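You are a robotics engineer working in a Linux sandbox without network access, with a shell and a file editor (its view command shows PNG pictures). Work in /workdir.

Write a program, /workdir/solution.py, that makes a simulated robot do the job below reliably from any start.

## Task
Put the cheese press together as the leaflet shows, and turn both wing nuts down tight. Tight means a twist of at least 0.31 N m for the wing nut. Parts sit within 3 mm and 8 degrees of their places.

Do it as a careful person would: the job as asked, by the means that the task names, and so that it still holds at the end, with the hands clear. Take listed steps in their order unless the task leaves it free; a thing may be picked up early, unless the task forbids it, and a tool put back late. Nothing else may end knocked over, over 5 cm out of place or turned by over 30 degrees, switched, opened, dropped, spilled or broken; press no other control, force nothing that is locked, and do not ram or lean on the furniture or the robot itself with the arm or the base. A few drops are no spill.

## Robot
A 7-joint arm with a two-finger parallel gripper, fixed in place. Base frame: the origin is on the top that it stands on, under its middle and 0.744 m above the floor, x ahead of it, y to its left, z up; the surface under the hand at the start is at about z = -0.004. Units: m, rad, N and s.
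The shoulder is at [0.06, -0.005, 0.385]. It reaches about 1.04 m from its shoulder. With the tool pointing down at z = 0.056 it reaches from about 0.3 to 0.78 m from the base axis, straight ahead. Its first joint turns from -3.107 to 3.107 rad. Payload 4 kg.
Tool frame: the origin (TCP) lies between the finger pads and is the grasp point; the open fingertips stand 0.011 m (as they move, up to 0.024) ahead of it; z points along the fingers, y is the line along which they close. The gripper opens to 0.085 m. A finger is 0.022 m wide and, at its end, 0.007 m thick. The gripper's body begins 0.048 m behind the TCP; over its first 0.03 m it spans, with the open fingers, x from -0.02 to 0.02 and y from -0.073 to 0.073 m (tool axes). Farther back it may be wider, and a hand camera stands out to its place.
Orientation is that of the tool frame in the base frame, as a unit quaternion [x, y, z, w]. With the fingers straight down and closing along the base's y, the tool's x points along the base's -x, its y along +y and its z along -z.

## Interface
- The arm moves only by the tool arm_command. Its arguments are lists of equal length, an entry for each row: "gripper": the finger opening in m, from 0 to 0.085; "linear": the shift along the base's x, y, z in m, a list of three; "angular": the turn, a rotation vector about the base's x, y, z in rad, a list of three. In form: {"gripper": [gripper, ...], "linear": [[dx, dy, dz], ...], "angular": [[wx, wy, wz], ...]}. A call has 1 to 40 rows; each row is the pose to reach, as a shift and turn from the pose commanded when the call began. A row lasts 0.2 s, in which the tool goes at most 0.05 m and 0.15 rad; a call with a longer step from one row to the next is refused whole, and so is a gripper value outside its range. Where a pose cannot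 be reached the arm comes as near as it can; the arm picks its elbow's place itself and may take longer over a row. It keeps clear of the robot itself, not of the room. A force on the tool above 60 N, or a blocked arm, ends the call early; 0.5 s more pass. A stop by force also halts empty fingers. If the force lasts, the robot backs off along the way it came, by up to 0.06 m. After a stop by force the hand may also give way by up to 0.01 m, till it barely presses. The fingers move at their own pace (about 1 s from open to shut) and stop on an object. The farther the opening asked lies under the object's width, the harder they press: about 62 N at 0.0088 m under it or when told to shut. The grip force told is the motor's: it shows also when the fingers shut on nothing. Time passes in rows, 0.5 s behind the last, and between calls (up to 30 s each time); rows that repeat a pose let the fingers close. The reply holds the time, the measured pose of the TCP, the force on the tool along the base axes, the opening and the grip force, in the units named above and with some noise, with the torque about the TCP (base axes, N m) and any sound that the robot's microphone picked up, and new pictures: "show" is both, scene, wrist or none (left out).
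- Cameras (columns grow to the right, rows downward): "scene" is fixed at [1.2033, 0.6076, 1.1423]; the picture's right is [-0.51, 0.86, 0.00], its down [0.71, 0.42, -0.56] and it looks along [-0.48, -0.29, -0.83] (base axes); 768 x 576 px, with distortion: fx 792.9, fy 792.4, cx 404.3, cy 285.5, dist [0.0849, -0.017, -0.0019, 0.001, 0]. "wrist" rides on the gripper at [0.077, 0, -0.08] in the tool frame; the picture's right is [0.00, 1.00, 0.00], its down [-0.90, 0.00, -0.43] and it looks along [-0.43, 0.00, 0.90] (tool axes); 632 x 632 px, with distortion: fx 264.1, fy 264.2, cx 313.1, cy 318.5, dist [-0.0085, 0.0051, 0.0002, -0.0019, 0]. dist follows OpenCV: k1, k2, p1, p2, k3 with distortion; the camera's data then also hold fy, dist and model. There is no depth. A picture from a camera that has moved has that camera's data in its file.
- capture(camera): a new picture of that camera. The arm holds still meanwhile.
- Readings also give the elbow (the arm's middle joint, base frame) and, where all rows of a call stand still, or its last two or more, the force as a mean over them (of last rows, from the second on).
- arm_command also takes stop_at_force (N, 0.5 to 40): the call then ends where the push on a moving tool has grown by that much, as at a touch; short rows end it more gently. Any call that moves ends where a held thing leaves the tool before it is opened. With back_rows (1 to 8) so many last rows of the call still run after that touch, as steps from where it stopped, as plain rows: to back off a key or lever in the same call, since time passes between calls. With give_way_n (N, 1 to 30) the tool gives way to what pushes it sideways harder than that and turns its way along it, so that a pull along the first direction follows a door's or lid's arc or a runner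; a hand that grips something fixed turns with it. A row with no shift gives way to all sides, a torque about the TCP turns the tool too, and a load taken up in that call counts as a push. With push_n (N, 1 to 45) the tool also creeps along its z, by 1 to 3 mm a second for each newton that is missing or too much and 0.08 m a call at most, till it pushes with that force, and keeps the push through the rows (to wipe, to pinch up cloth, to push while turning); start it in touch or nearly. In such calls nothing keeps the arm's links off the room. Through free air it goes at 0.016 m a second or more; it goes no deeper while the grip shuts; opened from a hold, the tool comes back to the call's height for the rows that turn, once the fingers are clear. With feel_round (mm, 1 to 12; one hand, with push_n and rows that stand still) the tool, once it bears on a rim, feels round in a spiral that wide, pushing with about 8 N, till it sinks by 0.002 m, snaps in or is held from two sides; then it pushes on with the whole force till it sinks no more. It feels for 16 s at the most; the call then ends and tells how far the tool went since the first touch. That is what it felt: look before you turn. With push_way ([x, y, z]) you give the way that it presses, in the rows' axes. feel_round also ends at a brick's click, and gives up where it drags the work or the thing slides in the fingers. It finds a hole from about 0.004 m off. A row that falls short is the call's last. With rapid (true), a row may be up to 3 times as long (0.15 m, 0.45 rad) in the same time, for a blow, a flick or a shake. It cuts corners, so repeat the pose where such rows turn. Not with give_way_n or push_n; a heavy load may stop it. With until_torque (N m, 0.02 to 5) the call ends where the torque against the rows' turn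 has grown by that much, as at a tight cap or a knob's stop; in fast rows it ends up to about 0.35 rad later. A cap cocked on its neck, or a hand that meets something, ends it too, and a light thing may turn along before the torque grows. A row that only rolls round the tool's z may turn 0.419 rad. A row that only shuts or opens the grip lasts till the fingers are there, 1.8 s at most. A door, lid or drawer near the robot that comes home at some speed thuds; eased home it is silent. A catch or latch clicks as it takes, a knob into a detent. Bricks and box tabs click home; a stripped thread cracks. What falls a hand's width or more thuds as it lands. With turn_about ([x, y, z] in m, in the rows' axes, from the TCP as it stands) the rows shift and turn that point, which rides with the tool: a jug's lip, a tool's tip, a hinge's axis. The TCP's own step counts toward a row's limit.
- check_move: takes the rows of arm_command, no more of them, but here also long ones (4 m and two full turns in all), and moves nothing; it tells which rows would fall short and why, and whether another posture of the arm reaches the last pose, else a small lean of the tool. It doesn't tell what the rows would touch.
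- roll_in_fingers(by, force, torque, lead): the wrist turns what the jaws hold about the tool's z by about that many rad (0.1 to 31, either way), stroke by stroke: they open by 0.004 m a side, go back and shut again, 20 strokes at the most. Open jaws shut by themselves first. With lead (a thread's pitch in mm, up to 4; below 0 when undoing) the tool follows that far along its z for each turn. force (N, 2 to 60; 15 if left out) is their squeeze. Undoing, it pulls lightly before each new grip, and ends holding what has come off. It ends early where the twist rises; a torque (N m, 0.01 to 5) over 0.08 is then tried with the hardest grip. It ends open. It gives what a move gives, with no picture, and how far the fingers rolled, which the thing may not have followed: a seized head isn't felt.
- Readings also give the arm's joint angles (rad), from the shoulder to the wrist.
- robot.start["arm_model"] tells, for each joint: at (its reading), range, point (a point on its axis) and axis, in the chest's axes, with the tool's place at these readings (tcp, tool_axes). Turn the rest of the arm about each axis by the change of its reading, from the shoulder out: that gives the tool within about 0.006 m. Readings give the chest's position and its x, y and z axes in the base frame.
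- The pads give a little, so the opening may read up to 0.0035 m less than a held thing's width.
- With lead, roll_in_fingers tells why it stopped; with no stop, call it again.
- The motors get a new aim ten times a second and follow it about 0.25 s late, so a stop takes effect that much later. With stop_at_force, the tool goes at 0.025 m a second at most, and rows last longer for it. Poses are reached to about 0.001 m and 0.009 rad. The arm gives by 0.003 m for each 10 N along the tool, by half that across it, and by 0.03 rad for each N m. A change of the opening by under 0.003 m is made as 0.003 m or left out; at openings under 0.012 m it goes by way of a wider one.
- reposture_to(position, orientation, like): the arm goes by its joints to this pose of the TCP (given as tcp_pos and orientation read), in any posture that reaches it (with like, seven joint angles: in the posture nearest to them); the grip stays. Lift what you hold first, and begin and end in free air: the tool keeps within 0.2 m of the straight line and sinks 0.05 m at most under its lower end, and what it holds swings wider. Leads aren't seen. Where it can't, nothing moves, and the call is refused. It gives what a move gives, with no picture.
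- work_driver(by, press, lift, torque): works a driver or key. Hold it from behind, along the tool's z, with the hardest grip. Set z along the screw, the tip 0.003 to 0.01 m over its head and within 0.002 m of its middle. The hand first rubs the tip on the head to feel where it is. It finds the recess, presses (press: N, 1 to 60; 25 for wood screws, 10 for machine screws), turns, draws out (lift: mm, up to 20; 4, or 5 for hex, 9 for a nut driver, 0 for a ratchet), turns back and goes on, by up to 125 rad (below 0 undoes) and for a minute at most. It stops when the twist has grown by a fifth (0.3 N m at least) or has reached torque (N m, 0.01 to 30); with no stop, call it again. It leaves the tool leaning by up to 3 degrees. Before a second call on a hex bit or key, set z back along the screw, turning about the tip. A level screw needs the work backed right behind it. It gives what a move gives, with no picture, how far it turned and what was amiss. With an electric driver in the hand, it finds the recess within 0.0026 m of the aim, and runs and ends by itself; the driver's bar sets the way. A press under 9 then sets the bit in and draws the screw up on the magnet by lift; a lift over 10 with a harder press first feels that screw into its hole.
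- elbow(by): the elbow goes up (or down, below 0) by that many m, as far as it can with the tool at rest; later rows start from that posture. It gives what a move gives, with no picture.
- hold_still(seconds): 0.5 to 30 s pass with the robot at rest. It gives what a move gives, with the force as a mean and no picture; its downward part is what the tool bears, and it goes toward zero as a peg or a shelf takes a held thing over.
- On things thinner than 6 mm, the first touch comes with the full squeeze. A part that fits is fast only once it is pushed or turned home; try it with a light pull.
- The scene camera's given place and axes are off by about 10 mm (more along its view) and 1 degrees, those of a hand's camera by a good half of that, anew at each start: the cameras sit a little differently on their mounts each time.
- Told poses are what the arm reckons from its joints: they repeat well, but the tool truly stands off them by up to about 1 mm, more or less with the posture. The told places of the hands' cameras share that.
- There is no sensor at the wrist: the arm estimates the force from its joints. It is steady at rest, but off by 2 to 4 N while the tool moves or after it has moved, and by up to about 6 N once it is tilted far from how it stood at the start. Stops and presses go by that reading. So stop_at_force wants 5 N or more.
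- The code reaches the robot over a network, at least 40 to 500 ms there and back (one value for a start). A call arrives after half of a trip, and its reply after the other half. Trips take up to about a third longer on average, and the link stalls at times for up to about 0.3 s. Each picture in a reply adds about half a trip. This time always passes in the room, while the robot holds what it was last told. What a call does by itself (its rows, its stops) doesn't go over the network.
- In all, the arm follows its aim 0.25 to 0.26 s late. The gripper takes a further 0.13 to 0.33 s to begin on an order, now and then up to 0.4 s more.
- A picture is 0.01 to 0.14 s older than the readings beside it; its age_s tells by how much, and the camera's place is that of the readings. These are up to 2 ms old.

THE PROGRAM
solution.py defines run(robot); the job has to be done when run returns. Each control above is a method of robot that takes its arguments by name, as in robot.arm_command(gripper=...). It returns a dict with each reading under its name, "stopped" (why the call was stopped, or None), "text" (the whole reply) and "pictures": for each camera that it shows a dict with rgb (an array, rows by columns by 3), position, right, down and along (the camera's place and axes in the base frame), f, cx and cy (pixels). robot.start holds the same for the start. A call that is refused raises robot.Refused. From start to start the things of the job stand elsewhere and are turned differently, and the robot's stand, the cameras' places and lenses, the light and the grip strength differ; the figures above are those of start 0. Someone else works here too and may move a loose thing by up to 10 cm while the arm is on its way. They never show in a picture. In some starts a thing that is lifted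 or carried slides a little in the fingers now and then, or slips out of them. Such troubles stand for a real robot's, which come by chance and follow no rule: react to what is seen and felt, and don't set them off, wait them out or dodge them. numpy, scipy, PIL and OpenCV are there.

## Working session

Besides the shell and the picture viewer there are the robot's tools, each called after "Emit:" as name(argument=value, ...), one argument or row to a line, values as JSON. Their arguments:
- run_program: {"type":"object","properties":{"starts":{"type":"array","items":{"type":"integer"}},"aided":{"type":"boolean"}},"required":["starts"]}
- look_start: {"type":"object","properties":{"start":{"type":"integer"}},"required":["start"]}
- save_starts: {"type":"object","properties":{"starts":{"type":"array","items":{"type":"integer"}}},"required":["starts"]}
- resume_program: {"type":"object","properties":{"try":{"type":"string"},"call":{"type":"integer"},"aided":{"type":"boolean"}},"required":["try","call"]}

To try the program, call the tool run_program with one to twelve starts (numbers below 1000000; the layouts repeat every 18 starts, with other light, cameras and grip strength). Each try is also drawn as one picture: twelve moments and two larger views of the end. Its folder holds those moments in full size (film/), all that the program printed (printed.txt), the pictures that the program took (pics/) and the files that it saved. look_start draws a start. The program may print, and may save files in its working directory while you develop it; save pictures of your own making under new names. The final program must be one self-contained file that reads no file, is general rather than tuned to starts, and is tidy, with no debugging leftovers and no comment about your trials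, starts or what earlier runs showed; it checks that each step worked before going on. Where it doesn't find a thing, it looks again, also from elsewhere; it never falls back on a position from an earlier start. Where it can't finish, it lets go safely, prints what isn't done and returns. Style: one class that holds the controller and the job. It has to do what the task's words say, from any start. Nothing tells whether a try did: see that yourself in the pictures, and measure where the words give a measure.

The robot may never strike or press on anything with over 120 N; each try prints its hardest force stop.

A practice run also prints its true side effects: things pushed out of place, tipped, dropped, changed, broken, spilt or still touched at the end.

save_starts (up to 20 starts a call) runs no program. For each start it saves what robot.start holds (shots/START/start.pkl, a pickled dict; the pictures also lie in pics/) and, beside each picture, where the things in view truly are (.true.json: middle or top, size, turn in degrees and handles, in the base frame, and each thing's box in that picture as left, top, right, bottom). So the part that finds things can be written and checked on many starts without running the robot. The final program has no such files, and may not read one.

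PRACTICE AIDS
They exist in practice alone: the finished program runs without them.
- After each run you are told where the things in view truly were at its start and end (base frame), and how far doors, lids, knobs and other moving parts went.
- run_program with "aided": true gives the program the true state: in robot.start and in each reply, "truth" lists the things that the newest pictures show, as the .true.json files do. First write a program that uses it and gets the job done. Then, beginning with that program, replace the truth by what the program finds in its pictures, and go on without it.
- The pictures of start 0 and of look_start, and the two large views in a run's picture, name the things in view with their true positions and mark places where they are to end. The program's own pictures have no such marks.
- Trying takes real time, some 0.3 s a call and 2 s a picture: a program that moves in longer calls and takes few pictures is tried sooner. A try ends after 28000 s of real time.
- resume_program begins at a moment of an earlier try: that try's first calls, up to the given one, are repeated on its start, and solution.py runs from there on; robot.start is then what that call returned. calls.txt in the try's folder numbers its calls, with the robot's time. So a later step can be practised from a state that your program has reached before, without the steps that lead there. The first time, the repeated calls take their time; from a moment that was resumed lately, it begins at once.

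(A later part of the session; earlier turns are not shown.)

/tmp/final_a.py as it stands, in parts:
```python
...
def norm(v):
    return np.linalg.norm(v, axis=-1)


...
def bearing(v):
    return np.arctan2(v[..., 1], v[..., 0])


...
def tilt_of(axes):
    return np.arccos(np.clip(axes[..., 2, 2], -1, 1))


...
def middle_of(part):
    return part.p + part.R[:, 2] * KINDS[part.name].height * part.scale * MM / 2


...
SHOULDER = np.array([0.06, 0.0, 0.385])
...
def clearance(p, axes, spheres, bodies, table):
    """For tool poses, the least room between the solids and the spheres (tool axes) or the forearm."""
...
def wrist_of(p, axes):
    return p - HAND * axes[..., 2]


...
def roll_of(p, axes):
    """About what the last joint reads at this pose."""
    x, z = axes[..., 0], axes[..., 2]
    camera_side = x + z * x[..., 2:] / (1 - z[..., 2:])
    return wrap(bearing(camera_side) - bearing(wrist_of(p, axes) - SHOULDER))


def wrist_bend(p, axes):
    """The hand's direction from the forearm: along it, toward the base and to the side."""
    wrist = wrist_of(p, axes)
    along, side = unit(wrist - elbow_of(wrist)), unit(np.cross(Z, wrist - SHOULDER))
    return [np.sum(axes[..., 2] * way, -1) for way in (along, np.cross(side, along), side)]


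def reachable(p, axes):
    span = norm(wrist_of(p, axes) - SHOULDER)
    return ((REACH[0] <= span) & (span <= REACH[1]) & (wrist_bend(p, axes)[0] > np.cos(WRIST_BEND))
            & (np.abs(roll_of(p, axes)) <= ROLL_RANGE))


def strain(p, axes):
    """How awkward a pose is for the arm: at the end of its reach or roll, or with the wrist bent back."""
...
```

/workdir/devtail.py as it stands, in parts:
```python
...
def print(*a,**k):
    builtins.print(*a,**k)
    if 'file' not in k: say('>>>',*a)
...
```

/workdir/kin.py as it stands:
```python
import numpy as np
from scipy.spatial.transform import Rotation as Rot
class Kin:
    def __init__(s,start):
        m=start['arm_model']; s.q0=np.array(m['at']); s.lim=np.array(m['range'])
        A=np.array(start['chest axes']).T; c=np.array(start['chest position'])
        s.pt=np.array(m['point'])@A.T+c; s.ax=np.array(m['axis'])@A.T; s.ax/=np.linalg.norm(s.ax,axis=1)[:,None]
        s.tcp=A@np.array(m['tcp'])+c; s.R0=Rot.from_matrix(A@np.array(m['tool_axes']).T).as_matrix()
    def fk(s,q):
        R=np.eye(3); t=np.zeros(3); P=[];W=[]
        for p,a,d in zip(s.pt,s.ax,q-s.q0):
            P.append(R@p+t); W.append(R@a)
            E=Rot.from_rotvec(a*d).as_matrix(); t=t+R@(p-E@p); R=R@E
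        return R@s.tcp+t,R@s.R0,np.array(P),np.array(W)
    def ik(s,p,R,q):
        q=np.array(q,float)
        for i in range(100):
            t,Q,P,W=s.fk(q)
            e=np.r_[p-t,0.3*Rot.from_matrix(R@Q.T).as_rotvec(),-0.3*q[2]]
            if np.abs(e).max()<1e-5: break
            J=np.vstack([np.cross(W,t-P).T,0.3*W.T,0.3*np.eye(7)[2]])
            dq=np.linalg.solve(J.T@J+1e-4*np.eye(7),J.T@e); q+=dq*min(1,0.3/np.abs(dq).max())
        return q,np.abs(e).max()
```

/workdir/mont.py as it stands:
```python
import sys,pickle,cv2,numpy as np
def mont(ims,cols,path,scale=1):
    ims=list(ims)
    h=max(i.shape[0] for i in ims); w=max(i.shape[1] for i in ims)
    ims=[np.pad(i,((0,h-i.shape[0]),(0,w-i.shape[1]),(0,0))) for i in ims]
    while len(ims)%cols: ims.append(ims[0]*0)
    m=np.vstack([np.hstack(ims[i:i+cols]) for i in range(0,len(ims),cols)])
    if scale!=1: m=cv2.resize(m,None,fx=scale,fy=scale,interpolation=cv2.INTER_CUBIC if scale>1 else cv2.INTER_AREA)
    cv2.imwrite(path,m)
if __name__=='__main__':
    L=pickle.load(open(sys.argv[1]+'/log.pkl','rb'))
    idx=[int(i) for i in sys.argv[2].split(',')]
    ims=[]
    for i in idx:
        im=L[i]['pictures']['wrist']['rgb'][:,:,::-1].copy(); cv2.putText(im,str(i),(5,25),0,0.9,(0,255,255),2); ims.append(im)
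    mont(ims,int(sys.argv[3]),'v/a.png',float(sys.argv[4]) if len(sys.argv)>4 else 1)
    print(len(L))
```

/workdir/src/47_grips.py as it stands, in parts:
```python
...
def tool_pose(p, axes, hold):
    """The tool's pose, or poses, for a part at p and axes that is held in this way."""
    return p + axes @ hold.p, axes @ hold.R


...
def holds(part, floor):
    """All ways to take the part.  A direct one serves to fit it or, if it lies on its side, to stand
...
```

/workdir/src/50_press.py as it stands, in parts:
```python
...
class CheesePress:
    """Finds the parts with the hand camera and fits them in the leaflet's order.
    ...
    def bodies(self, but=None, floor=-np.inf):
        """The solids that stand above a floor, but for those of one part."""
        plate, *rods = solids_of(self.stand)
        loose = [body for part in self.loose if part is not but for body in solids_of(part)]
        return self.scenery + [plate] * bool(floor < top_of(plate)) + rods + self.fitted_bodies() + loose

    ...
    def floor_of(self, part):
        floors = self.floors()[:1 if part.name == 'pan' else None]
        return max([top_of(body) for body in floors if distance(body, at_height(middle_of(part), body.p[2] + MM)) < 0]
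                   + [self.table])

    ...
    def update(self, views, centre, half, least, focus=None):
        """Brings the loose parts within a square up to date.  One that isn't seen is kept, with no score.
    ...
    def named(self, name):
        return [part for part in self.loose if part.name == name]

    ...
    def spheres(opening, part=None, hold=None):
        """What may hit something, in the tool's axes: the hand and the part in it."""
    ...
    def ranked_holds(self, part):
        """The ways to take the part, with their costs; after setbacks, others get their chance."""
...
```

```bash
cd /workdir && grep -n "=====" runs/057_start128/log.txt | tail -2; awk '/===== \(.nut., -1/{f=1} f' runs/057_start128/log.txt | cut -c1-230 | head -50
```

```text
166:[736] ===== ('nut', -1) t 2528.8
173:[795] ===== ('nut', -1) t 2793.2
[503] ===== ('nut', -1) t 1517.0
[509] found nut [441.1 127.3  37.4] yaw 141 tilt 119 sc 0.52 
[509] >>> Setback: there is no way to take the nut.
[509] RECOVER t 1532.5
[526] SURVEY [('nut', 0.52)]
[532]   seated False sc 0.21 [3.8 7.1 6.7] 
[532] ===== ('nut', -1) t 1614.9
[538] found nut [441.1 127.2  37.4] yaw 141 tilt 119 sc 0.52 
[538] >>> Setback: there is no way to take the nut.
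[538] RECOVER t 1658.2
[557] SURVEY [('nut', 0.54)]
[563]   seated False sc 0.21 [4.  7.6 6.7] 
[563] ===== ('nut', -1) t 1754.2
[569] found nut [441.4 127.   37.4] yaw 141 tilt 119 sc 0.52 
[569] >>> Setback: there is no way to take the nut.
[569] RECOVER t 1797.2
[588] SURVEY [('nut', 0.52)]
[594]   seated False sc 0.23 [ 4.7 -0.3  3.2] 
[594] ===== ('nut', -1) t 1894.9
[601] found nut [441.2 127.1  37.4] yaw 141 tilt 119 sc 0.52 
[601] >>> Setback: there is no way to take the nut.
[601] RECOVER t 1939.5
[619] SURVEY [('nut', 0.33)]
[625]   seated False sc 0.21 [4.  7.4 7. ] 
[625] ===== ('nut', -1) t 2033.7
[647] SURVEY [('nut', 0.31)]
[670] SURVEY [('nut', 0.51)]
[676] found nut [441.3 127.1  37.4] yaw 140 tilt 119 sc 0.53 
[676] >>> Setback: there is no way to take the nut.
[676] RECOVER t 2259.9
[695] SURVEY [('nut', 0.31)]
[701]   seated False sc 0.23 [3.  1.6 0.6] 
[701] ===== ('nut', -1) t 2356.8
[713] found nut [441.2 127.2  37.4] yaw 141 tilt 119 sc 0.52 
[713] >>> Setback: there is no way to take the nut.
[713] RECOVER t 2430.6
[730] SURVEY [('nut', 0.32)]
[736]   seated False sc 0.21 [ 4.3 -0.3  2.9] 
[736] ===== ('nut', -1) t 2528.8
[759] SURVEY [('nut', 0.31)]
[771] found nut [441.1 127.1  37.4] yaw 141 tilt 119 sc 0.51 
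[771] >>> Setback: there is no way to take the nut.
[771] RECOVER t 2694.6
[789] SURVEY [('nut', 0.34)]
[795]   seated False sc 0.21 [ 2.4 -8.5  5.2] 
[795] ===== ('nut', -1) t 2793.2
[818] SURVEY [('nut', 0.3)]
[840] SURVEY [('nut', 0.33)]
[865] SURVEY [('nut', 0.35)]
[865] >>> Setback: the nut is not in sight.
```

```bash
cd /workdir && awk '/===== \(.spring., -1/{f=1} f' runs/057_start131/log.txt | cut -c1-200 | head -70
```

```text
[240] ===== ('spring', -1) t 575.5
[247] found spring [767.1  27.5  15.7] yaw 0 tilt 0 sc 0.61 
[247]   pick direct True lean 0 skew 0 yaw 60 p [ 0.   0.  39.8]
[255]   held w 17.1 (16.9) hold [-0.3 -0.5 39.9] q [ 0.02  1.37 -0.08  0.54  0.08  1.24  0.99]
[256]    ! {'heard': 'thud'}
[256]    ! STOP stopped in row 15: the held thing left the tool; the commanded pose is now the measured one
[256] >>> Setback: the spring slipped out of the fingers.
[256] RECOVER t 623.5
[274] SURVEY [('top', 0.63), ('spr', 0.54), ('nut', 0.49), ('nut', 0.47), ('col', 0.67), ('col', 0.65)]
[280]   seated False sc 0.20 [-3.4 -2.8  3. ] 
[280] ===== ('spring', -1) t 666.6
[286] found spring [563.9  19.4   5.6] yaw 86 tilt 90 sc 0.47 
[286]   pick direct False lean -15 skew 0 yaw -4 p [ 0.  18.3 29.2]
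[296]   held w 17.1 (16.9) hold [-0.  16.2 29.1] q [ 0.02  1.12 -0.    1.26 -0.02  1.02 -0.08]
[296]   set down spring [642.9 -32.8   5.6] yaw -158 tilt 90 sc 0.00
[298]   gap -0.2
[323] SURVEY [('top', 0.65), ('spr', 0.53), ('nut', 0.51), ('nut', 0.48), ('col', 0.67), ('col', 0.61)]
[329] found spring [643.9 -33.4   5.6] yaw 23 tilt 90 sc 0.43 
[329]   pick direct False lean 0 skew -0 yaw -67 p [-0.  16.2 24.3]
[337]   held w 17.1 (16.9) hold [-0.  14.  24.6] q [ 0.06  1.1   0.25  1.31 -0.31  0.77 -0.9 ]
[337]   set down spring [642.9 -57.8   5.6] yaw -158 tilt 90 sc 0.00
[339]   gap -0.1
[363] SURVEY [('top', 0.65), ('spr', 0.47), ('nut', 0.52), ('nut', 0.47), ('col', 0.67), ('col', 0.6)]
[369] found spring [643.6 -58.8   5.6] yaw 23 tilt 90 sc 0.41 
[369]   pick direct False lean 0 skew 0 yaw -67 p [-0.  16.2 24.3]
[378]   held w 17.1 (16.9) hold [-0.  14.  24.4] q [ 0.01  1.1   0.25  1.29 -0.31  0.78 -0.85]
[378]   set down spring [642.9 -57.8   5.6] yaw -158 tilt 90 sc 0.00
[380]   gap 0.2
[405] SURVEY [('top', 0.67), ('spr', 0.49), ('nut', 0.49), ('nut', 0.47), ('col', 0.67), ('col', 0.64)]
[411] found spring [643.4 -59.3   5.6] yaw 22 tilt 90 sc 0.40 
[411]   pick direct False lean 0 skew 0 yaw -68 p [-0.  16.2 24.3]
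[420]   held w 17.1 (16.9) hold [ 0.  14.6 23.9] q [ 0.01  1.1   0.25  1.3  -0.31  0.78 -0.86]
[420]   set down spring [642.9 -57.8   5.6] yaw -158 tilt 90 sc 0.00
[422]   gap -0.1
[447] SURVEY [('top', 0.61), ('spr', 0.47), ('nut', 0.46), ('nut', 0.46), ('col', 0.64), ('col', 0.63)]
[453] found spring [643.3 -59.2   5.6] yaw 23 tilt 90 sc 0.42 
[453]   pick direct False lean 0 skew 0 yaw -67 p [ 0.  16.2 24.3]
[461]   held w 17.1 (16.9) hold [-0.  15.1 24.7] q [-0.03  1.09  0.16  1.3  -0.21  0.76 -0.93]
[461]   set down spring [642.9 -57.8   5.6] yaw -158 tilt 90 sc 0.00
[463]   gap -0.1
[472] found spring [644.2 -59.    5.6] yaw 22 tilt 90 sc 0.43 
[472]   pick direct False lean 0 skew -0 yaw -68 p [-0.  16.2 24.3]
[482]   held w 16.8 (16.9) hold [-0.  13.8 24.2] q [-0.04  1.1   0.14  1.29 -0.17  0.77 -0.95]
[482]   set down spring [642.9 -57.8   5.6] yaw -158 tilt 90 sc 0.00
[484]   gap 0.2
[487] >>> Setback: the spring cannot be brought into a good grip.
[487] RECOVER t 1260.1
[505] SURVEY [('top', 0.61), ('spr', 0.46), ('nut', 0.47), ('nut', 0.46), ('col', 0.63), ('col', 0.62)]
[511]   seated False sc 0.21 [-3.7 -2.7  3. ] 
[511] ===== ('spring', -1) t 1315.1
[534] SURVEY [('top', 0.6), ('spr', 0.44), ('nut', 0.47), ('nut', 0.47), ('col', 0.66), ('col', 0.65)]
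[557] SURVEY [('top', 0.64), ('spr', 0.45), ('nut', 0.47), ('nut', 0.46), ('col', 0.65), ('col', 0.63)]
[563] found spring [644.2 -59.5   5.6] yaw 23 tilt 90 sc 0.39 
[563]   pick direct False lean -0 skew 0 yaw 113 p [-0.  16.2 24.3]
[574]   held w 17.1 (16.9) hold [-0.  15.3 25. ] q [-0.35  1.16 -0.47  1.28  0.59  0.84  1.7 ]
[574]   set down spring [642.9 -57.8   5.6] yaw -158 tilt 90 sc 0.00
[576]   gap 0.0
[602] SURVEY [('top', 0.64), ('spr', 0.47), ('nut', 0.48), ('nut', 0.46), ('col', 0.66), ('col', 0.66)]
[608] found spring [644.2 -59.    5.6] yaw 22 tilt 90 sc 0.42 
[608]   pick direct False lean 0 skew -0 yaw -68 p [-0.  16.2 24.3]
[619]   held w 17.1 (16.9) hold [-0.  13.9 24.4] q [-0.01  1.1   0.19  1.29 -0.24  0.78 -0.91]
[619]   set down spring [642.9 -57.8   5.6] yaw -158 tilt 90 sc 0.00
[621]   gap 0.1
[647] SURVEY [('top', 0.63), ('spr', 0.38), ('nut', 0.46), ('nut', 0.46), ('col', 0.66), ('col', 0.64)]
[675] SURVEY [('top', 0.63), ('spr', 0.48), ('nut', 0.47), ('nut', 0.47), ('col', 0.66), ('col', 0.64)]
[681] found spring [643.5 -59.1   5.6] yaw 23 tilt 90 sc 0.40 
[681]   pick direct False lean 0 skew 0 yaw -67 p [ 0.  16.2 24.3]
[690]   held w 17.1 (16.9) hold [ 0.  14.1 24.2] q [-0.01  1.09  0.19  1.3  -0.24  0.77 -0.91]
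[690]   set down spring [642.9 -57.8   5.6] yaw -158 tilt 90 sc 0.00
[692]   gap -0.1
```

```bash
cd /workdir && grep -n "SURVEY\|Setback\|=====\|mount\|found nut" runs/057_start128/log.txt | cut -c1-250 | head -24; cat runs/057_start128/printed.txt | head -5; cat s38.py | head -30; cat lib.py | head -40
```

```text
1:[30] mount [ 0.6 -7.4  3.6  3.  -0.5 -6.6] table -0.0019 scale 0.976 stand [357.9 108.7  14.2] yaw 50 tilt 0 sc 0.53 leaflet True scores [('pan', 0.5), ('mou', 0.44), ('fol', 0.59), ('pus', 0.56), ('pre', 0.53), ('top', 0.55), ('spr', 0.72), ('spr'
9:[62] ===== ('pan', 0) t 173.8
17:[87] ===== ('mould', 0) t 232.3
25:[110] ===== ('follower', 0) t 290.9
33:[134] ===== ('pusher', 0) t 355.4
41:[157] ===== ('pressure bar', 0) t 419.8
49:[181] ===== ('spring', 1) t 493.2
57:[208] ===== ('spring', -1) t 564.4
65:[231] ===== ('top bar', 0) t 630.7
73:[256] ===== ('collar', 1) t 699.6
81:[286] ===== ('collar', -1) t 779.2
89:[311] ===== ('nut', 1) t 844.9
90:[317] found nut [505.  189.5   5.2] yaw -14 tilt 119 sc 0.53 
95:[338] found nut [541.6 378.2   5.2] yaw -111 tilt 119 sc 0.46 
100:[365] found nut [449.7 299.2   9.1] yaw -22 tilt 0 sc 0.46 
105:[394] >>> Setback: the stand is not in sight.
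107:[411] SURVEY [('nut', 0.44), ('nut', 0.42)]
109:[417] ===== ('nut', 1) t 1158.8
110:[423] found nut [438.  117.9  37.4] yaw 137 tilt 119 sc 0.52 
111:[423] >>> Setback: there is no way to take the nut.
113:[440] SURVEY [('nut', 0.52), ('nut', 0.41)]
115:[446] ===== ('nut', 1) t 1289.2
116:[452] found nut [438.3 117.9  37.4] yaw 138 tilt 119 sc 0.52 
117:[452] >>> Setback: there is no way to take the nut.
Setback: the stand is not in sight.
Setback: there is no way to take the nut.
Setback: there is no way to take the nut.
Setback: there is no way to take the nut.
Setback: there is no way to take the nut.
from dev import *
d=sys.argv[1]; a,b=map(int,sys.argv[2:4])
V=Views(d); S=pickle.load(open(f'runs/{d}/states.pkl','rb'))
ns=[n for n in V if V.who(n)=='inspect' and a<=n<=b]
for i in range(0,len(ns)-2,3):
    tri=ns[i:i+3]; job=CheesePress.__new__(CheesePress); vars(job).update(pickle.loads(S[tri[-1]]))
    views=[V[n] for n in tri]
    for v in views:
        v.screens=[b for st in job.fitted if st[0]!='nut' for b in solids_of(job.seat_of(*st))]; job.hide_leaflet(v)
    p,R=views[1].tool; centre=p+R[:,2]*(job.table+0.02-p[2])/R[2,2]
    globals()['CLEAR']=0.3
    import dev; dev.CLEAR=0.38
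    t=time.time(); job.update(views,centre,0.13,SURE,job.to_do()[0][0])
    print(tri,np.round(centre,3),'%.1fs'%(time.time()-t),[(p.name[:3],np.round(middle_of(p)*1000).astype(int).tolist(),round(p.score,2)) for p in job.loose if p.name in SMALL])
import numpy as np, cv2, json, pickle, time
from scipy.spatial.transform import Rotation as Rot
from kin import Kin
np.set_printoptions(precision=4,suppress=True,linewidth=160)
CAM=np.array([0.076,0,-0.081])
def Rz(a): return Rot.from_euler('z',a).as_matrix()
def Ry(a): return Rot.from_euler('y',a).as_matrix()
def Rx(a): return Rot.from_euler('x',a).as_matrix()
def wrap(a): return (a+np.pi)%(2*np.pi)-np.pi
def down(yaw):
    """tool down; yaw: direction from TCP to the camera"""
    return Rz(yaw)@np.diag([1.,-1,-1])
class Arm:
    def __init__(s,robot):
        s.r=robot; s.g=0.085; s.K=Kin(robot.start); s.take(robot.start)
    def take(s,r):
        s.last=r; s.p=np.array(r['tcp_pos'],float); s.R=Rot.from_quat(r['orientation']).as_matrix(); s.q=np.array(r['joint angles'])
        if r['stopped']: print('  STOP',r['stopped'])
        for k in r:
            if k.startswith('out of'): print('  SHORT',r[k])
        return r
    def az(s,p): return np.arctan2(p[1],p[0]-0.06)
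    def go(s,p=None,R=None,g=None,v=0.04,w=0.13,hold=0,**kw):
        p=s.p if p is None else np.array(p,float); R=s.R if R is None else R; g=s.g if g is None else g
        for it in range(4):
            d=p-s.p; q=Rot.from_matrix(R@s.R.T).as_quat(); psi=wrap(2*np.arctan2(q[2],q[3]))
            j7=s.q[6]+psi-wrap(s.az(p)-s.az(s.p)); psi+=wrap(j7)-j7
            rest=Rot.from_matrix(R@s.R.T@Rz(-psi)).as_rotvec()
            ww=0.4 if np.linalg.norm(d)<0.002 and np.linalg.norm(rest)<0.005 and False else w
            n=max(1,int(np.ceil(max(np.linalg.norm(d)/v,(abs(psi)+np.linalg.norm(rest))/ww))))
            m=min(n,40-hold); fr=[(i+1)/n for i in range(m)]+[m/n]*hold
            k=dict(kw)
            if m<n: k.pop('show',None)
            ang=[(Rot.from_rotvec(rest*f)*Rot.from_euler('z',psi*f)).as_rotvec().tolist() for f in fr]
            s.g=g
            r=s.take(s.r.arm_command(gripper=[g]*len(fr),linear=[(d*f).tolist() for f in fr],angular=ang,**k))
            if m==n or r['stopped']: return r
    def rel(s,d,v=0.04,g=None,hold=0,**kw):
        d=np.array(d,float); g=s.g if g is None else g; s.g=g
        n=max(1,int(np.ceil(np.linalg.norm(d)/v))); fr=[(i+1)/n for i in range(n)]+[1]*hold
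```

```bash
cd /workdir && cat src/40_space.py
```

```text
# ---------------------------------------------------------------------------------------------
# Room and reach
# ---------------------------------------------------------------------------------------------

SHOULDER = np.array([0.06, 0.0, 0.385])
UPPER_ARM, FOREARM, HAND = 0.421, 0.314, 0.309
REACH = (0.25, 0.724)           # the wrist's distance from the shoulder
ROLL_RANGE = 2.7                # the hand's roll either way from "camera facing outward"
WRIST_BEND = 1.8


def solid(p, axes, half=(0.0, 0.0), radius=0.0, z=(0.0, 0.0), wall=None):
    """An upright prism in its own axes: a rectangle grown by radius, or just a wall along its rim."""
    return Record(p=p, R=axes, half=np.array(half), radius=radius, z=z, wall=wall)


def top_of(body):
    return body.p[2] + body.z[1]


def top_face(body):
    """Points all over a block's upper face."""
    grid = itertools.product(np.linspace(-1, 1, 21), repeat=2)
    return body.p + np.array([(*(body.half * spot), body.z[1]) for spot in grid]) @ body.R.T


def robot_foot():
    """The arm's column and the room round its foot."""
    return [solid(flat(SHOULDER), np.eye(3), radius=0.06, z=(0, 0.42)),
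            solid(Y * 0.08, np.eye(3), (0.15, 0.18), z=(0, 0.1))]


def solids_of(part):
    spec, k = KINDS[part.name], part.scale * MM

    def post(radius, low, high, x=0.0, wall=None):
        return solid(part.p + part.R[:, 0] * x * k, part.R, radius=radius * k, z=(low * k, high * k), wall=wall)

    def block(length, width, low, high):
        return solid(part.p, part.R, (length * k / 2, width * k / 2), z=(low * k, high * k))

    if part.name == 'stand':
        return [block(*PLATE[:2], 0, PLATE[2])] + [post(ROD_RADIUS, 0, ROD_TOP, x) for x in (-ROD_SPAN, ROD_SPAN)]
    if part.name in ('pan', 'mould'):
        return [post(spec.radius - 1.15, 0, spec.height, wall=1.15 * k)]
    if part.name == 'follower':
        return [post(spec.radius, 0, 8), post(14.2, 0, spec.height)]
    if part.name == 'pusher':
        return [post(spec.radius, 0, 75.3), post(7.7, 0, spec.height)]
    if part.name == 'nut':
        return [post(spec.radius, 0, 12), block(spec.length, 3.4, 5, spec.height)]
    if spec.length:
        return [block(spec.length, 2 * spec.radius, 0, spec.height)]
    return [post(spec.radius, 0, spec.height)]


def distance(body, points, filled=False):
    """Signed distance of points from a solid."""
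    local = (points - body.p) @ body.R
    over = np.abs(local[..., :2]) - body.half
    side = norm(np.maximum(over, 0)) + np.minimum(over.max(-1), 0) - body.radius
    if body.wall and not filled:
        side = np.abs(side) - body.wall
    end = np.maximum(body.z[0] - local[..., 2], local[..., 2] - body.z[1])
    return np.hypot(np.maximum(side, 0), np.maximum(end, 0)) + np.minimum(np.maximum(side, end), 0)


def hand_spheres(opening):
    """Spheres (x, y, z, radius; tool axes) that fill the fingers, the gripper, its camera and the wrist."""
    half, tip = opening / 2, fingertip(opening)
    finger = [(x, half + r, tip - back, r) for back, r in ((0.0035, 0.0035), (0.01, 0.0038), (0.018, 0.0048),
                                                           (0.027, 0.006), (0.037, 0.007))
              for x in (r - 0.011, 0, 0.011 - r)]
    link = np.linspace((half + 0.016, tip - 0.049, 0.009), (0.052 + 0.11 * opening, -0.07, 0.013), 5)
    finger += [(x, *row) for row in link for x in (-0.007, 0.007)]
    body = [(0, y, -0.068, 0.02) for y in (-0.03, 0, 0.03)] + [(0, 0, -0.1, 0.04), (0, 0, -0.125, 0.042)]
    body += [(0, 0, z, 0.046) for z in np.linspace(-0.15, -HAND, 6)]
    body += [(0.05, 0, -0.115, 0.022)] + [(0.08, y, -0.094, 0.023) for y in (-0.01, 0.01)]
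    return np.vstack([finger, np.array(finger) * [1, -1, 1, 1], body])


def clearance(p, axes, spheres, bodies, table):
    """For tool poses, the least room between the solids and the spheres (tool axes) or the forearm."""
    p, axes = p.reshape(-1, 3), axes.reshape(-1, 3, 3)
    wrist = wrist_of(p, axes)
    forearm = np.linspace(wrist, elbow_of(wrist), 5, axis=1)
    centres = np.concatenate([p[:, None] + spheres[:, :3] @ axes.transpose(0, 2, 1), forearm], 1)
    radii = np.concatenate([spheres[:, 3], np.full(5, 0.06)])
    room = (centres[..., 2] - radii - table)[:, radii > 0.008].min(1)
    for body in bodies:
        near = distance(body, p) < HAND + FOREARM
        room[near] = np.minimum(room[near], (distance(body, centres[near]) - radii).min(1))
    return room


def wrist_of(p, axes):
    return p - HAND * axes[..., 2]


def elbow_of(wrist):
    """The elbow's highest place for a place of the wrist."""
    span = np.clip(norm(wrist - SHOULDER), *REACH)[..., None]
    toward = unit(wrist - SHOULDER)
    along = (UPPER_ARM ** 2 - FOREARM ** 2 + span ** 2) / (2 * span)
    return SHOULDER + toward * along + unit(Z - toward * toward[..., 2:]) * np.sqrt(UPPER_ARM ** 2 - along ** 2)


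def roll_of(p, axes):
    """About what the last joint reads at this pose."""
    x, z = axes[..., 0], axes[..., 2]
    camera_side = x + z * x[..., 2:] / (1 - z[..., 2:])
    return wrap(bearing(camera_side) - bearing(wrist_of(p, axes) - SHOULDER))


def wrist_bend(p, axes):
    """The hand's direction from the forearm: along it, toward the base and to the side."""
    wrist = wrist_of(p, axes)
    along, side = unit(wrist - elbow_of(wrist)), unit(np.cross(Z, wrist - SHOULDER))
    return [np.sum(axes[..., 2] * way, -1) for way in (along, np.cross(side, along), side)]


def reachable(p, axes):
    span = norm(wrist_of(p, axes) - SHOULDER)
    return ((REACH[0] <= span) & (span <= REACH[1]) & (wrist_bend(p, axes)[0] > np.cos(WRIST_BEND))
            & (np.abs(roll_of(p, axes)) <= ROLL_RANGE))


def strain(p, axes):
    """How awkward a pose is for the arm: at the end of its reach or roll, or with the wrist bent back."""
    span = norm(wrist_of(p, axes) - SHOULDER)
    _, inward, aside = wrist_bend(p, axes)
    return (18 * np.maximum(0, np.maximum(span - REACH[1], REACH[0] - span) + 0.03)
            + roll_of(p, axes) ** 2 * (0.05 + 0.15 * tilt_of(-axes) ** 2)
            + np.maximum(0, 0.15 - inward) * (2 + 16 * np.abs(aside)))


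def within_reach(p, axes):
    """The place nearest to p, at the same height, that the tool reaches with these axes."""
    offset = wrist_of(p, axes) - SHOULDER
    low, high = (np.sqrt(max(r ** 2 - offset[2] ** 2, 0.04)) for r in REACH)
    return p + unit(flat(offset)) * (np.clip(norm(offset[:2]), low, high) - norm(offset[:2]))


def line_between(start, end, step=0.04, turn=0.12):
    """Poses from start to end along a straight line, by the shortest turn."""
    shift, vector = end[0] - start[0], rotvec(end[1] @ start[1].T)
    n = max(1, int(np.ceil(max(norm(shift) / step, norm(vector) / turn))))
    return [(start[0] + shift * f, rot(vector * f) @ start[1]) for f in np.arange(1, n + 1) / n]


def swing_between(start, end, roll_now, step=0.035, turn=0.11):
    """Poses from start to end round the robot's base, rolling the way that the last joint allows."""
    a, b = start[0] - flat(SHOULDER), end[0] - flat(SHOULDER)
    sweep = wrap(bearing(b) - bearing(a))
    quaternion = Rotation.from_matrix(end[1] @ start[1].T).as_quat()
    yaw = wrap(2 * np.arctan2(quaternion[2], quaternion[3]))
    yaw += 2 * np.pi * round((roll_of(*end) - roll_now - yaw + sweep) / (2 * np.pi))
    lean = rotvec(end[1] @ start[1].T @ rot(-Z * yaw))
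    length = norm(b - a) + abs(sweep) ** 2 * 0.2
    n = max(1, int(np.ceil(max(length / step, (abs(yaw) + norm(lean)) / turn))))
    poses = []
    for f in np.arange(1, n + 1) / n:
        out = norm(a[:2]) + f * (norm(b[:2]) - norm(a[:2]))
        p = flat(SHOULDER) + heading(bearing(a) + f * sweep) * out + Z * (a[2] + f * (b[2] - a[2]))
        axes = rot(lean * f) @ rot(Z * yaw * f) @ start[1]
        poses.append((within_reach(p, axes), axes))
    return poses


def leaflet_solid(points, table):
    """The standing leaflet and the space behind it, from the marks found on its sloping face."""
    points = points[(points[:, 2] > table + 0.02) & (points[:, 2] < table + 0.32) & (norm(points[:, :2]) < 1.2)]
    if len(points) < 40:
        return None
    random, best = np.random.default_rng(0), np.zeros(len(points), bool)
    for a, b, c in points[random.integers(len(points), size=(600, 3))]:
        normal = unit(np.cross(b - a, c - a))
        on_it = np.abs((points - a) @ normal) < 0.004
        if 0.15 < abs(normal[2]) < 0.85 and on_it.sum() > best.sum():
            best = on_it
    if best.sum() < 30:
        return None
    face = points[best]
    middle = np.median(face, 0)
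    face = face[norm(face - middle) < 0.3]
    normal = np.linalg.svd(face - face.mean(0), full_matrices=False)[2][2]
    normal = normal * np.sign(normal[2])
    along = unit(np.cross(Z, normal))
    axes = np.column_stack([along, np.cross(normal, along), normal])
    left, right = np.percentile((face - middle) @ along, (1, 99))
    low, high = ((z - middle[2]) / axes[2, 1] for z in (table - 0.02, table + 0.275))
    centre = middle + axes @ [(left + right) / 2, (low + high) / 2, np.mean((face - middle) @ normal)]
    return solid(centre, axes, (max((right - left) / 2 + 0.03, 0.22), (high - low) / 2), z=(-0.15, 0.002))
```

```bash
cd /workdir && python3 -c "
import cv2,numpy as np
a=[cv2.imread('runs/057_start128/v%04d.png'%n) for n in (505,507,509)]
b=[cv2.imread('runs/057_start131/v%04d.png'%n) for n in (365,367,369)]
cv2.imwrite('v/m1.png',cv2.resize(np.vstack([np.hstack(a),np.hstack(b)]),None,fx=0.8,fy=0.8,interpolation=cv2.INTER_AREA))"
```

```text
(no output)
```

View /workdir/v/m1.png

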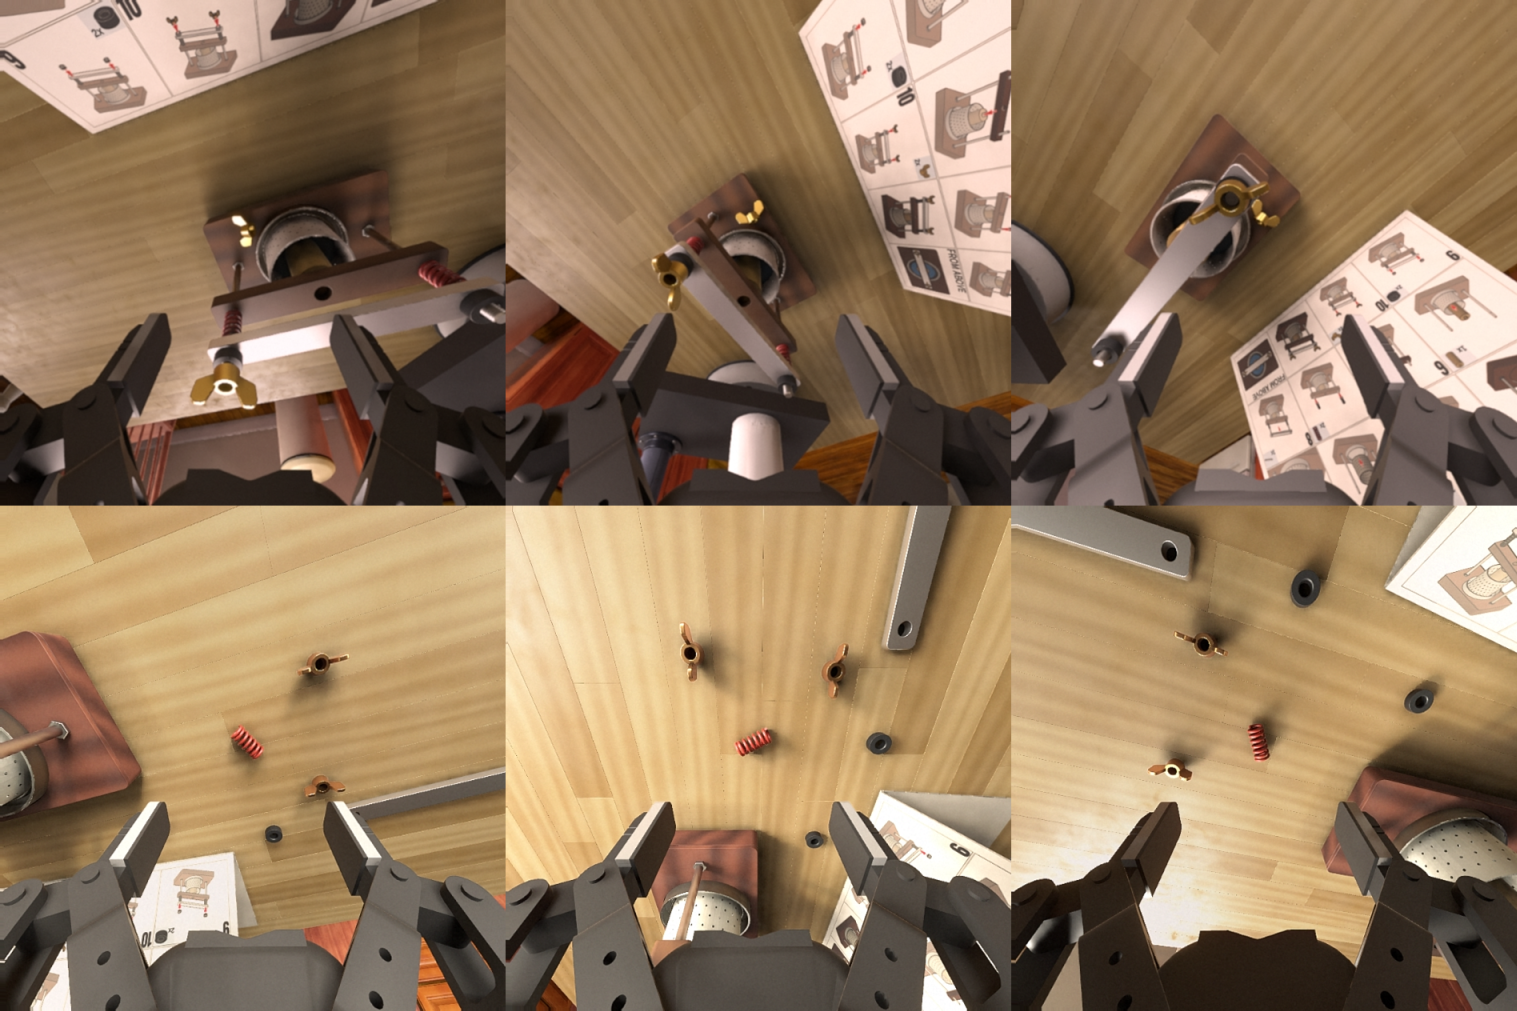

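```bash
cd /workdir && sed -n 89,140p runs/057_start128/log.txt | cut -c1-220; awk '$1>=372 && $1<=395' runs/057_start128/dev_calls.txt | sed 's/ q \[.*\] yaw/ yaw/' | cut -c1-220
```

```text
[311] ===== ('nut', 1) t 844.9
[317] found nut [505.  189.5   5.2] yaw -14 tilt 119 sc 0.53 
[317]   pick direct False lean -15 skew 0 yaw 76 p [-0.  16.7  5.1]
[326]   held w 42.9 (42.9) hold [-0.  15.1  5.6] q [0.55 1.02 0.06 1.54 0.2  0.76 0.65]
[326]   set down nut [541.1 378.7   5.2] yaw -113 tilt 119 sc 0.00
[328]   gap 0.1
[338] found nut [541.6 378.2   5.2] yaw -111 tilt 119 sc 0.46 
[338]   pick direct True lean 58 skew 0 yaw -21 p [-0.  20.2 17.9]
[351]   held w 42.9 (42.9) hold [ 0.  18.7 18.7] q [ 1.32  1.33  0.32  1.45  1.13  0.8  -2.59]
[351]   set down nut [448.5 296.3  11.5] yaw -23 tilt 21 sc 0.00
[354]   gap -1.1
[365] found nut [449.7 299.2   9.1] yaw -22 tilt 0 sc 0.46 
[365]   pick direct True lean 0 skew 0 yaw 68 p [ 0.   0.  26.9]
[372]   held w 42.9 (42.9) hold [ 0.   0.  26.8] q [ 0.62  0.95 -0.05  1.7   0.09  0.5   0.47]
[374]   aim [413.8 175.3 214.4] stand [357.5 108.1] 50.02 deg sc 0.52 q [ 0.02  0.48 -0.61  1.9   0.35  0.88  2.17]
[377]   aim [413.9 175.2 214.4] stand [357.6 108. ] 50.02 deg sc 0.53 q [ 0.04  0.52 -0.59  1.92  0.38  0.81  2.14]
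[394] >>> Setback: the stand is not in sight.
[394] RECOVER t 1091.6
[411] SURVEY [('nut', 0.44), ('nut', 0.42)]
[417]   seated False sc 0.24 [-7.   3.1  4.4] 
[417] ===== ('nut', 1) t 1158.8
[423] found nut [438.  117.9  37.4] yaw 137 tilt 119 sc 0.52 
[423] >>> Setback: there is no way to take the nut.
[423] RECOVER t 1201.6
[440] SURVEY [('nut', 0.52), ('nut', 0.41)]
[446]   seated False sc 0.25 [4.5 1.4 2.9] 
[446] ===== ('nut', 1) t 1289.2
[452] found nut [438.3 117.9  37.4] yaw 138 tilt 119 sc 0.52 
[452] >>> Setback: there is no way to take the nut.
[452] RECOVER t 1332.0
[469] SURVEY [('nut', 0.41), ('nut', 0.51)]
[475]   seated False sc 0.24 [4.7 1.3 3.9] 
[475] ===== ('nut', 1) t 1417.0
[481] found nut [647.3 244.3   9.1] yaw 50 tilt 0 sc 0.46 
[481]   pick direct True lean 0 skew 0 yaw -40 p [ 0.   0.  26.9]
[488]   held w 42.9 (42.9) hold [-0.   0.4 26.9] q [ 0.47  1.18  0.18  1.06 -0.21  0.92 -0.96]
[491]   aim [419.3 177.3 214.5] stand [362.6 110.3] 49.99 deg sc 0.48 q [-0.12  0.56 -0.83  1.87  0.5   0.94  2.02]
[494]   aim [419.4 177.2 214.5] stand [362.8 110.1] 50.08 deg sc 0.52 q [-0.09  0.59 -0.8   1.91  0.55  0.87  1.98]
[503]   seated True sc 0.53 [0.1 0.2 3. ] 
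[503] ===== ('nut', -1) t 1517.0
[509] found nut [441.1 127.3  37.4] yaw 141 tilt 119 sc 0.52 
[509] >>> Setback: there is no way to take the nut.
[509] RECOVER t 1532.5
[526] SURVEY [('nut', 0.52)]
[532]   seated False sc 0.21 [3.8 7.1 6.7] 
[532] ===== ('nut', -1) t 1614.9
[538] found nut [441.1 127.2  37.4] yaw 141 tilt 119 sc 0.52 
[538] >>> Setback: there is no way to take the nut.
[538] RECOVER t 1658.2
[557] SURVEY [('nut', 0.54)]
[563]   seated False sc 0.21 [4.  7.6 6.7] 
[563] ===== ('nut', -1) t 1754.2
372 arm_command 3 {} t 1045.6 [0.4499, 0.299, 0.0448] F [-0.1, -0.8, -2.4] T [0.24, -0.08, 0.03] w 0.0429 94.6 yaw 1198  
373 arm_command 25 {} t 1051.6 [0.414, 0.1758, 0.2506] F [0.44, 1.0, -1.59] T [-0.09, 0.07, -0.06] w 0.0429 94.2 yaw 2969  
375 arm_command 1 {} t 1054.2 [0.4139, 0.1759, 0.2506] F [0.5, 1.0, -2.0] T [-0.11, 0.08, -0.07] w 0.0429 94.3 yaw 2969  
376 arm_command 5 {'stop_at_force': 10} t 1056.2 [0.4142, 0.1754, 0.2288] F [0.0, -1.6, 1.9] T [0.37, 0.02, 0.01] w 0.0429 94.6 yaw 2969  
378 arm_command 1 {} t 1058.8 [0.4142, 0.1753, 0.2287] F [0.1, -1.5, 1.8] T [0.36, 0.04, 0.0] w 0.0429 95.0 yaw 2969  
379 arm_command 18 {'stop_at_force': 7} t 1062.1 [0.415, 0.1757, 0.2191] F [0.5, 1.5, -0.7] T [0.2, -0.1, 0.05] w 0.0429 94.5 yaw 2969 stopped in row 12: the force on the tool changed by as much as was ask 
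380 arm_command 18 {} t 1066.6 [0.4146, 0.1762, 0.2182] F [1.7, 2.2, -0.8] T [0.24, -0.22, -0.05] w 0.0429 95.0 yaw -1120  
381 arm_command 1 {} t 1067.8 [0.4133, 0.176, 0.2191] F [0.5, 0.8, -2.5] T [0.3, 0.02, -0.02] w 0.0429 94.1 yaw -1120  
382 arm_command 18 {} t 1072.3 [0.4147, 0.1759, 0.219] F [2.0, 2.3, -2.2] T [0.26, -0.21, 0.03] w 0.0429 95.2 yaw 2961  
383 arm_command 1 {} t 1073.5 [0.4131, 0.1737, 0.2244] F [-0.3, 1.0, -13.5] T [0.61, -0.69, 0.09] w 0.0429 94.9 yaw 2959  
384 arm_command 2 {} t 1075.0 [0.414, 0.174, 0.2299] F [-0.43, 0.23, -7.53] T [0.11, -0.08, -0.01] w 0.0429 94.9 yaw 2961  
385 arm_command 1 {} t 1076.1 [0.4145, 0.1751, 0.2277] F [-0.5, 0.2, -0.5] T [0.07, -0.27, -0.04] w 0.0429 94.7 yaw 2961  
386 arm_command 2 {} t 1077.4 [0.4147, 0.175, 0.2279] F [-0.43, 0.13, -0.45] T [0.08, -0.26, -0.05] w 0.0429 94.7 yaw 2961  
387 arm_command 1 {} t 1078.5 [0.4148, 0.1748, 0.2292] F [0.0, -1.0, -1.2] T [0.26, -0.21, -0.03] w 0.0429 94.9 yaw 2971  
388 arm_command 18 {'stop_at_force': 7} t 1081.7 [0.4145, 0.1747, 0.2212] F [-1.3, -0.5, 2.3] T [0.09, -0.24, -0.05] w 0.0429 94.7 yaw 2971 stopped in row 11: the force on the tool changed by as much as was ask 
389 arm_command 18 {} t 1086.2 [0.4162, 0.1749, 0.2211] F [-2.6, 0.9, 4.9] T [0.06, -0.28, 0.09] w 0.0429 94.8 yaw -1117  
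390 arm_command 1 {} t 1087.3 [0.4151, 0.1745, 0.2219] F [-1.6, -0.4, -0.6] T [0.18, -0.22, 0.03] w 0.0429 94.5 yaw -1110  
391 arm_command 1 {} t 1088.5 [0.4154, 0.1749, 0.2211] F [-0.8, -0.3, 0.0] T [0.23, -0.16, 0.04] w 0.0429 94.4 yaw -1108  
392 arm_command 2 {} t 1090.2 [0.4153, 0.1748, 0.221] F [-1.04, -0.54, -0.41] T [0.21, -0.16, 0.04] w 0.0528 0.1 yaw -1108  
393 arm_command 2 {} t 1091.6 [0.4151, 0.1749, 0.2538] F [-2.1, -0.2, 0.2] T [0.26, -0.32, 0.01] w 0.0532 0.1 yaw -1108  
395 arm_command 2 {} t 1094.0 [0.4152, 0.1747, 0.2533] F [-2.21, -0.37, 0.45] T [0.25, -0.34, 0.02] w 0.0532 0.1 yaw -1108  
```

```bash
cd /workdir && cat dev.py | head -50; cat > s39.py <<'E'
from dev import *
d=sys.argv[1]; n=int(sys.argv[2]); name=sys.argv[3]
S=pickle.load(open(f'runs/{d}/states.pkl','rb'))
job=CheesePress.__new__(CheesePress); vars(job).update(pickle.loads(S[n]))
part=job.named(name)[0]; print(middle_of(part),np.degrees(bearing(part.R[:,0])),np.degrees(tilt_of(part.R)),job.setbacks)
floor=job.floor_of(part)
for h in holds(part,floor):
    p,a=tool_pose(part.p,part.R,h)
    sp=job.spheres(h.open); B=job.bodies(part,floor)
    rooms=[clearance(p,a,sp,[b],-1)[0] for b in B]
    print(h.direct,'cost %.1f'%h.cost,'z',np.round(a[:,2],2),'x',np.round(a[:,0],2),'reach',reachable(p,a),'roll %.2f'%roll_of(p,a),'span %.3f'%norm(wrist_of(p,a)-SHOULDER),'bend',np.round(wrist_bend(p,a),2),'floor %.1f'%(1000*clearance(p,a,sp,[],floor)[0]),'room %.1f'%(1000*min(rooms)),np.argmin(rooms),'strain %.1f'%strain(p,a))
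print([(round(c,1),h.direct) for c,h in job.ranked_holds(part)])
E
python3 -c "
import pickle;print([k for k in pickle.load(open('runs/057_start131/states.pkl','rb')) if 360<k<385])"; python3 s39.py 057_start131 372 spring
```

```text
import glob,pickle,time,sys,json
for _f in sorted(glob.glob('/workdir/src/*.py')): exec(compile(open(_f).read(),_f,'exec'))
from mont import mont
np.set_printoptions(precision=4,suppress=True,linewidth=170)
NAMES={'cheese press stand':'stand','whey pan':'pan','cheese mould':'mould','follower disc':'follower','pusher block':'pusher','pressure bar':'pressure bar','top bar':'top bar','coil spring':'spring','thrust collar':'collar','wing nut':'nut','cheese press leaflet':'leaflet'}
def view_of(r,mount):
    return make_view(r['pictures']['wrist'],(np.array(r['tcp_pos']),Rotation.from_quat(r['orientation']).as_matrix()),r['width'],mount)
def calib(vs):
    pairs=matched_rays(vs); m=solve_mount(pairs)
    for v in vs: remount(v,m)
    return m,pairs
def overlay(v,part,half=None,k=None,edges=None):
    P,T=visible_edges(part,v.p); uv=project(v,P); ok=sample(v.free,uv[None])[0]>0
    c=(uv.min(0)+uv.max(0))/2; half=half or int(min(316,np.ptp(uv,axis=0).max()*0.6+6)); k=k or 160/half
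    M=np.array([[k,0,k*(half-c[0])],[0,k,k*(half-c[1])]])
    im=cv2.warpAffine(v.rgb[:,:,::-1],M,(int(2*half*k),)*2,flags=cv2.INTER_CUBIC)
    for u,o in zip(uv@M[:,:2].T+M[:,2],ok): cv2.circle(im,tuple(np.round(u*8).astype(int)),9,(0,255,0) if o else (255,0,255),-1,cv2.LINE_AA,3)
    cv2.putText(im,'%s %.2f'%(part.name,part.score),(4,16),0,0.55,(0,255,255),2)
    return im
def truth_of(L):
    out=[]
    for r in L:
        for o in r.get('truth',[]):
            if not any(o['name']==t['name'] and norm(np.array(o['centre'])-t['centre'])<0.01 for t in out): out.append(o)
    return out
class Views:
    def __init__(s,d):
        s.d=d; s.r={r['n']:r for r in pickle.load(open(f'/workdir/runs/{d}/views.pkl','rb'))}; s.m=list(s.r.values())[-1]['mount']
    def __iter__(s): return iter(s.r)
    def __contains__(s,n): return n in s.r
    def who(s,n): return s.r[n]['who']
    def __getitem__(s,n):
        r=s.r[n]; v=Record(rgb=cv2.imread(f'/workdir/runs/{s.d}/v%04d.png'%n)[:,:,::-1].copy(),K=r['K'],told=r['told'],tool=r['tool'],opening=r['opening'],info=Record(**r))
        remount(v,s.m); return v
load_views=Views
[361, 363, 365, 367, 369, 371, 384]Traceback (most recent call last):
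  File "/workdir/s39.py", line 4, in <module>
    job=CheesePress.__new__(CheesePress); vars(job).update(pickle.loads(S[n]))
                                                                        ~^^^
KeyError: 372
```

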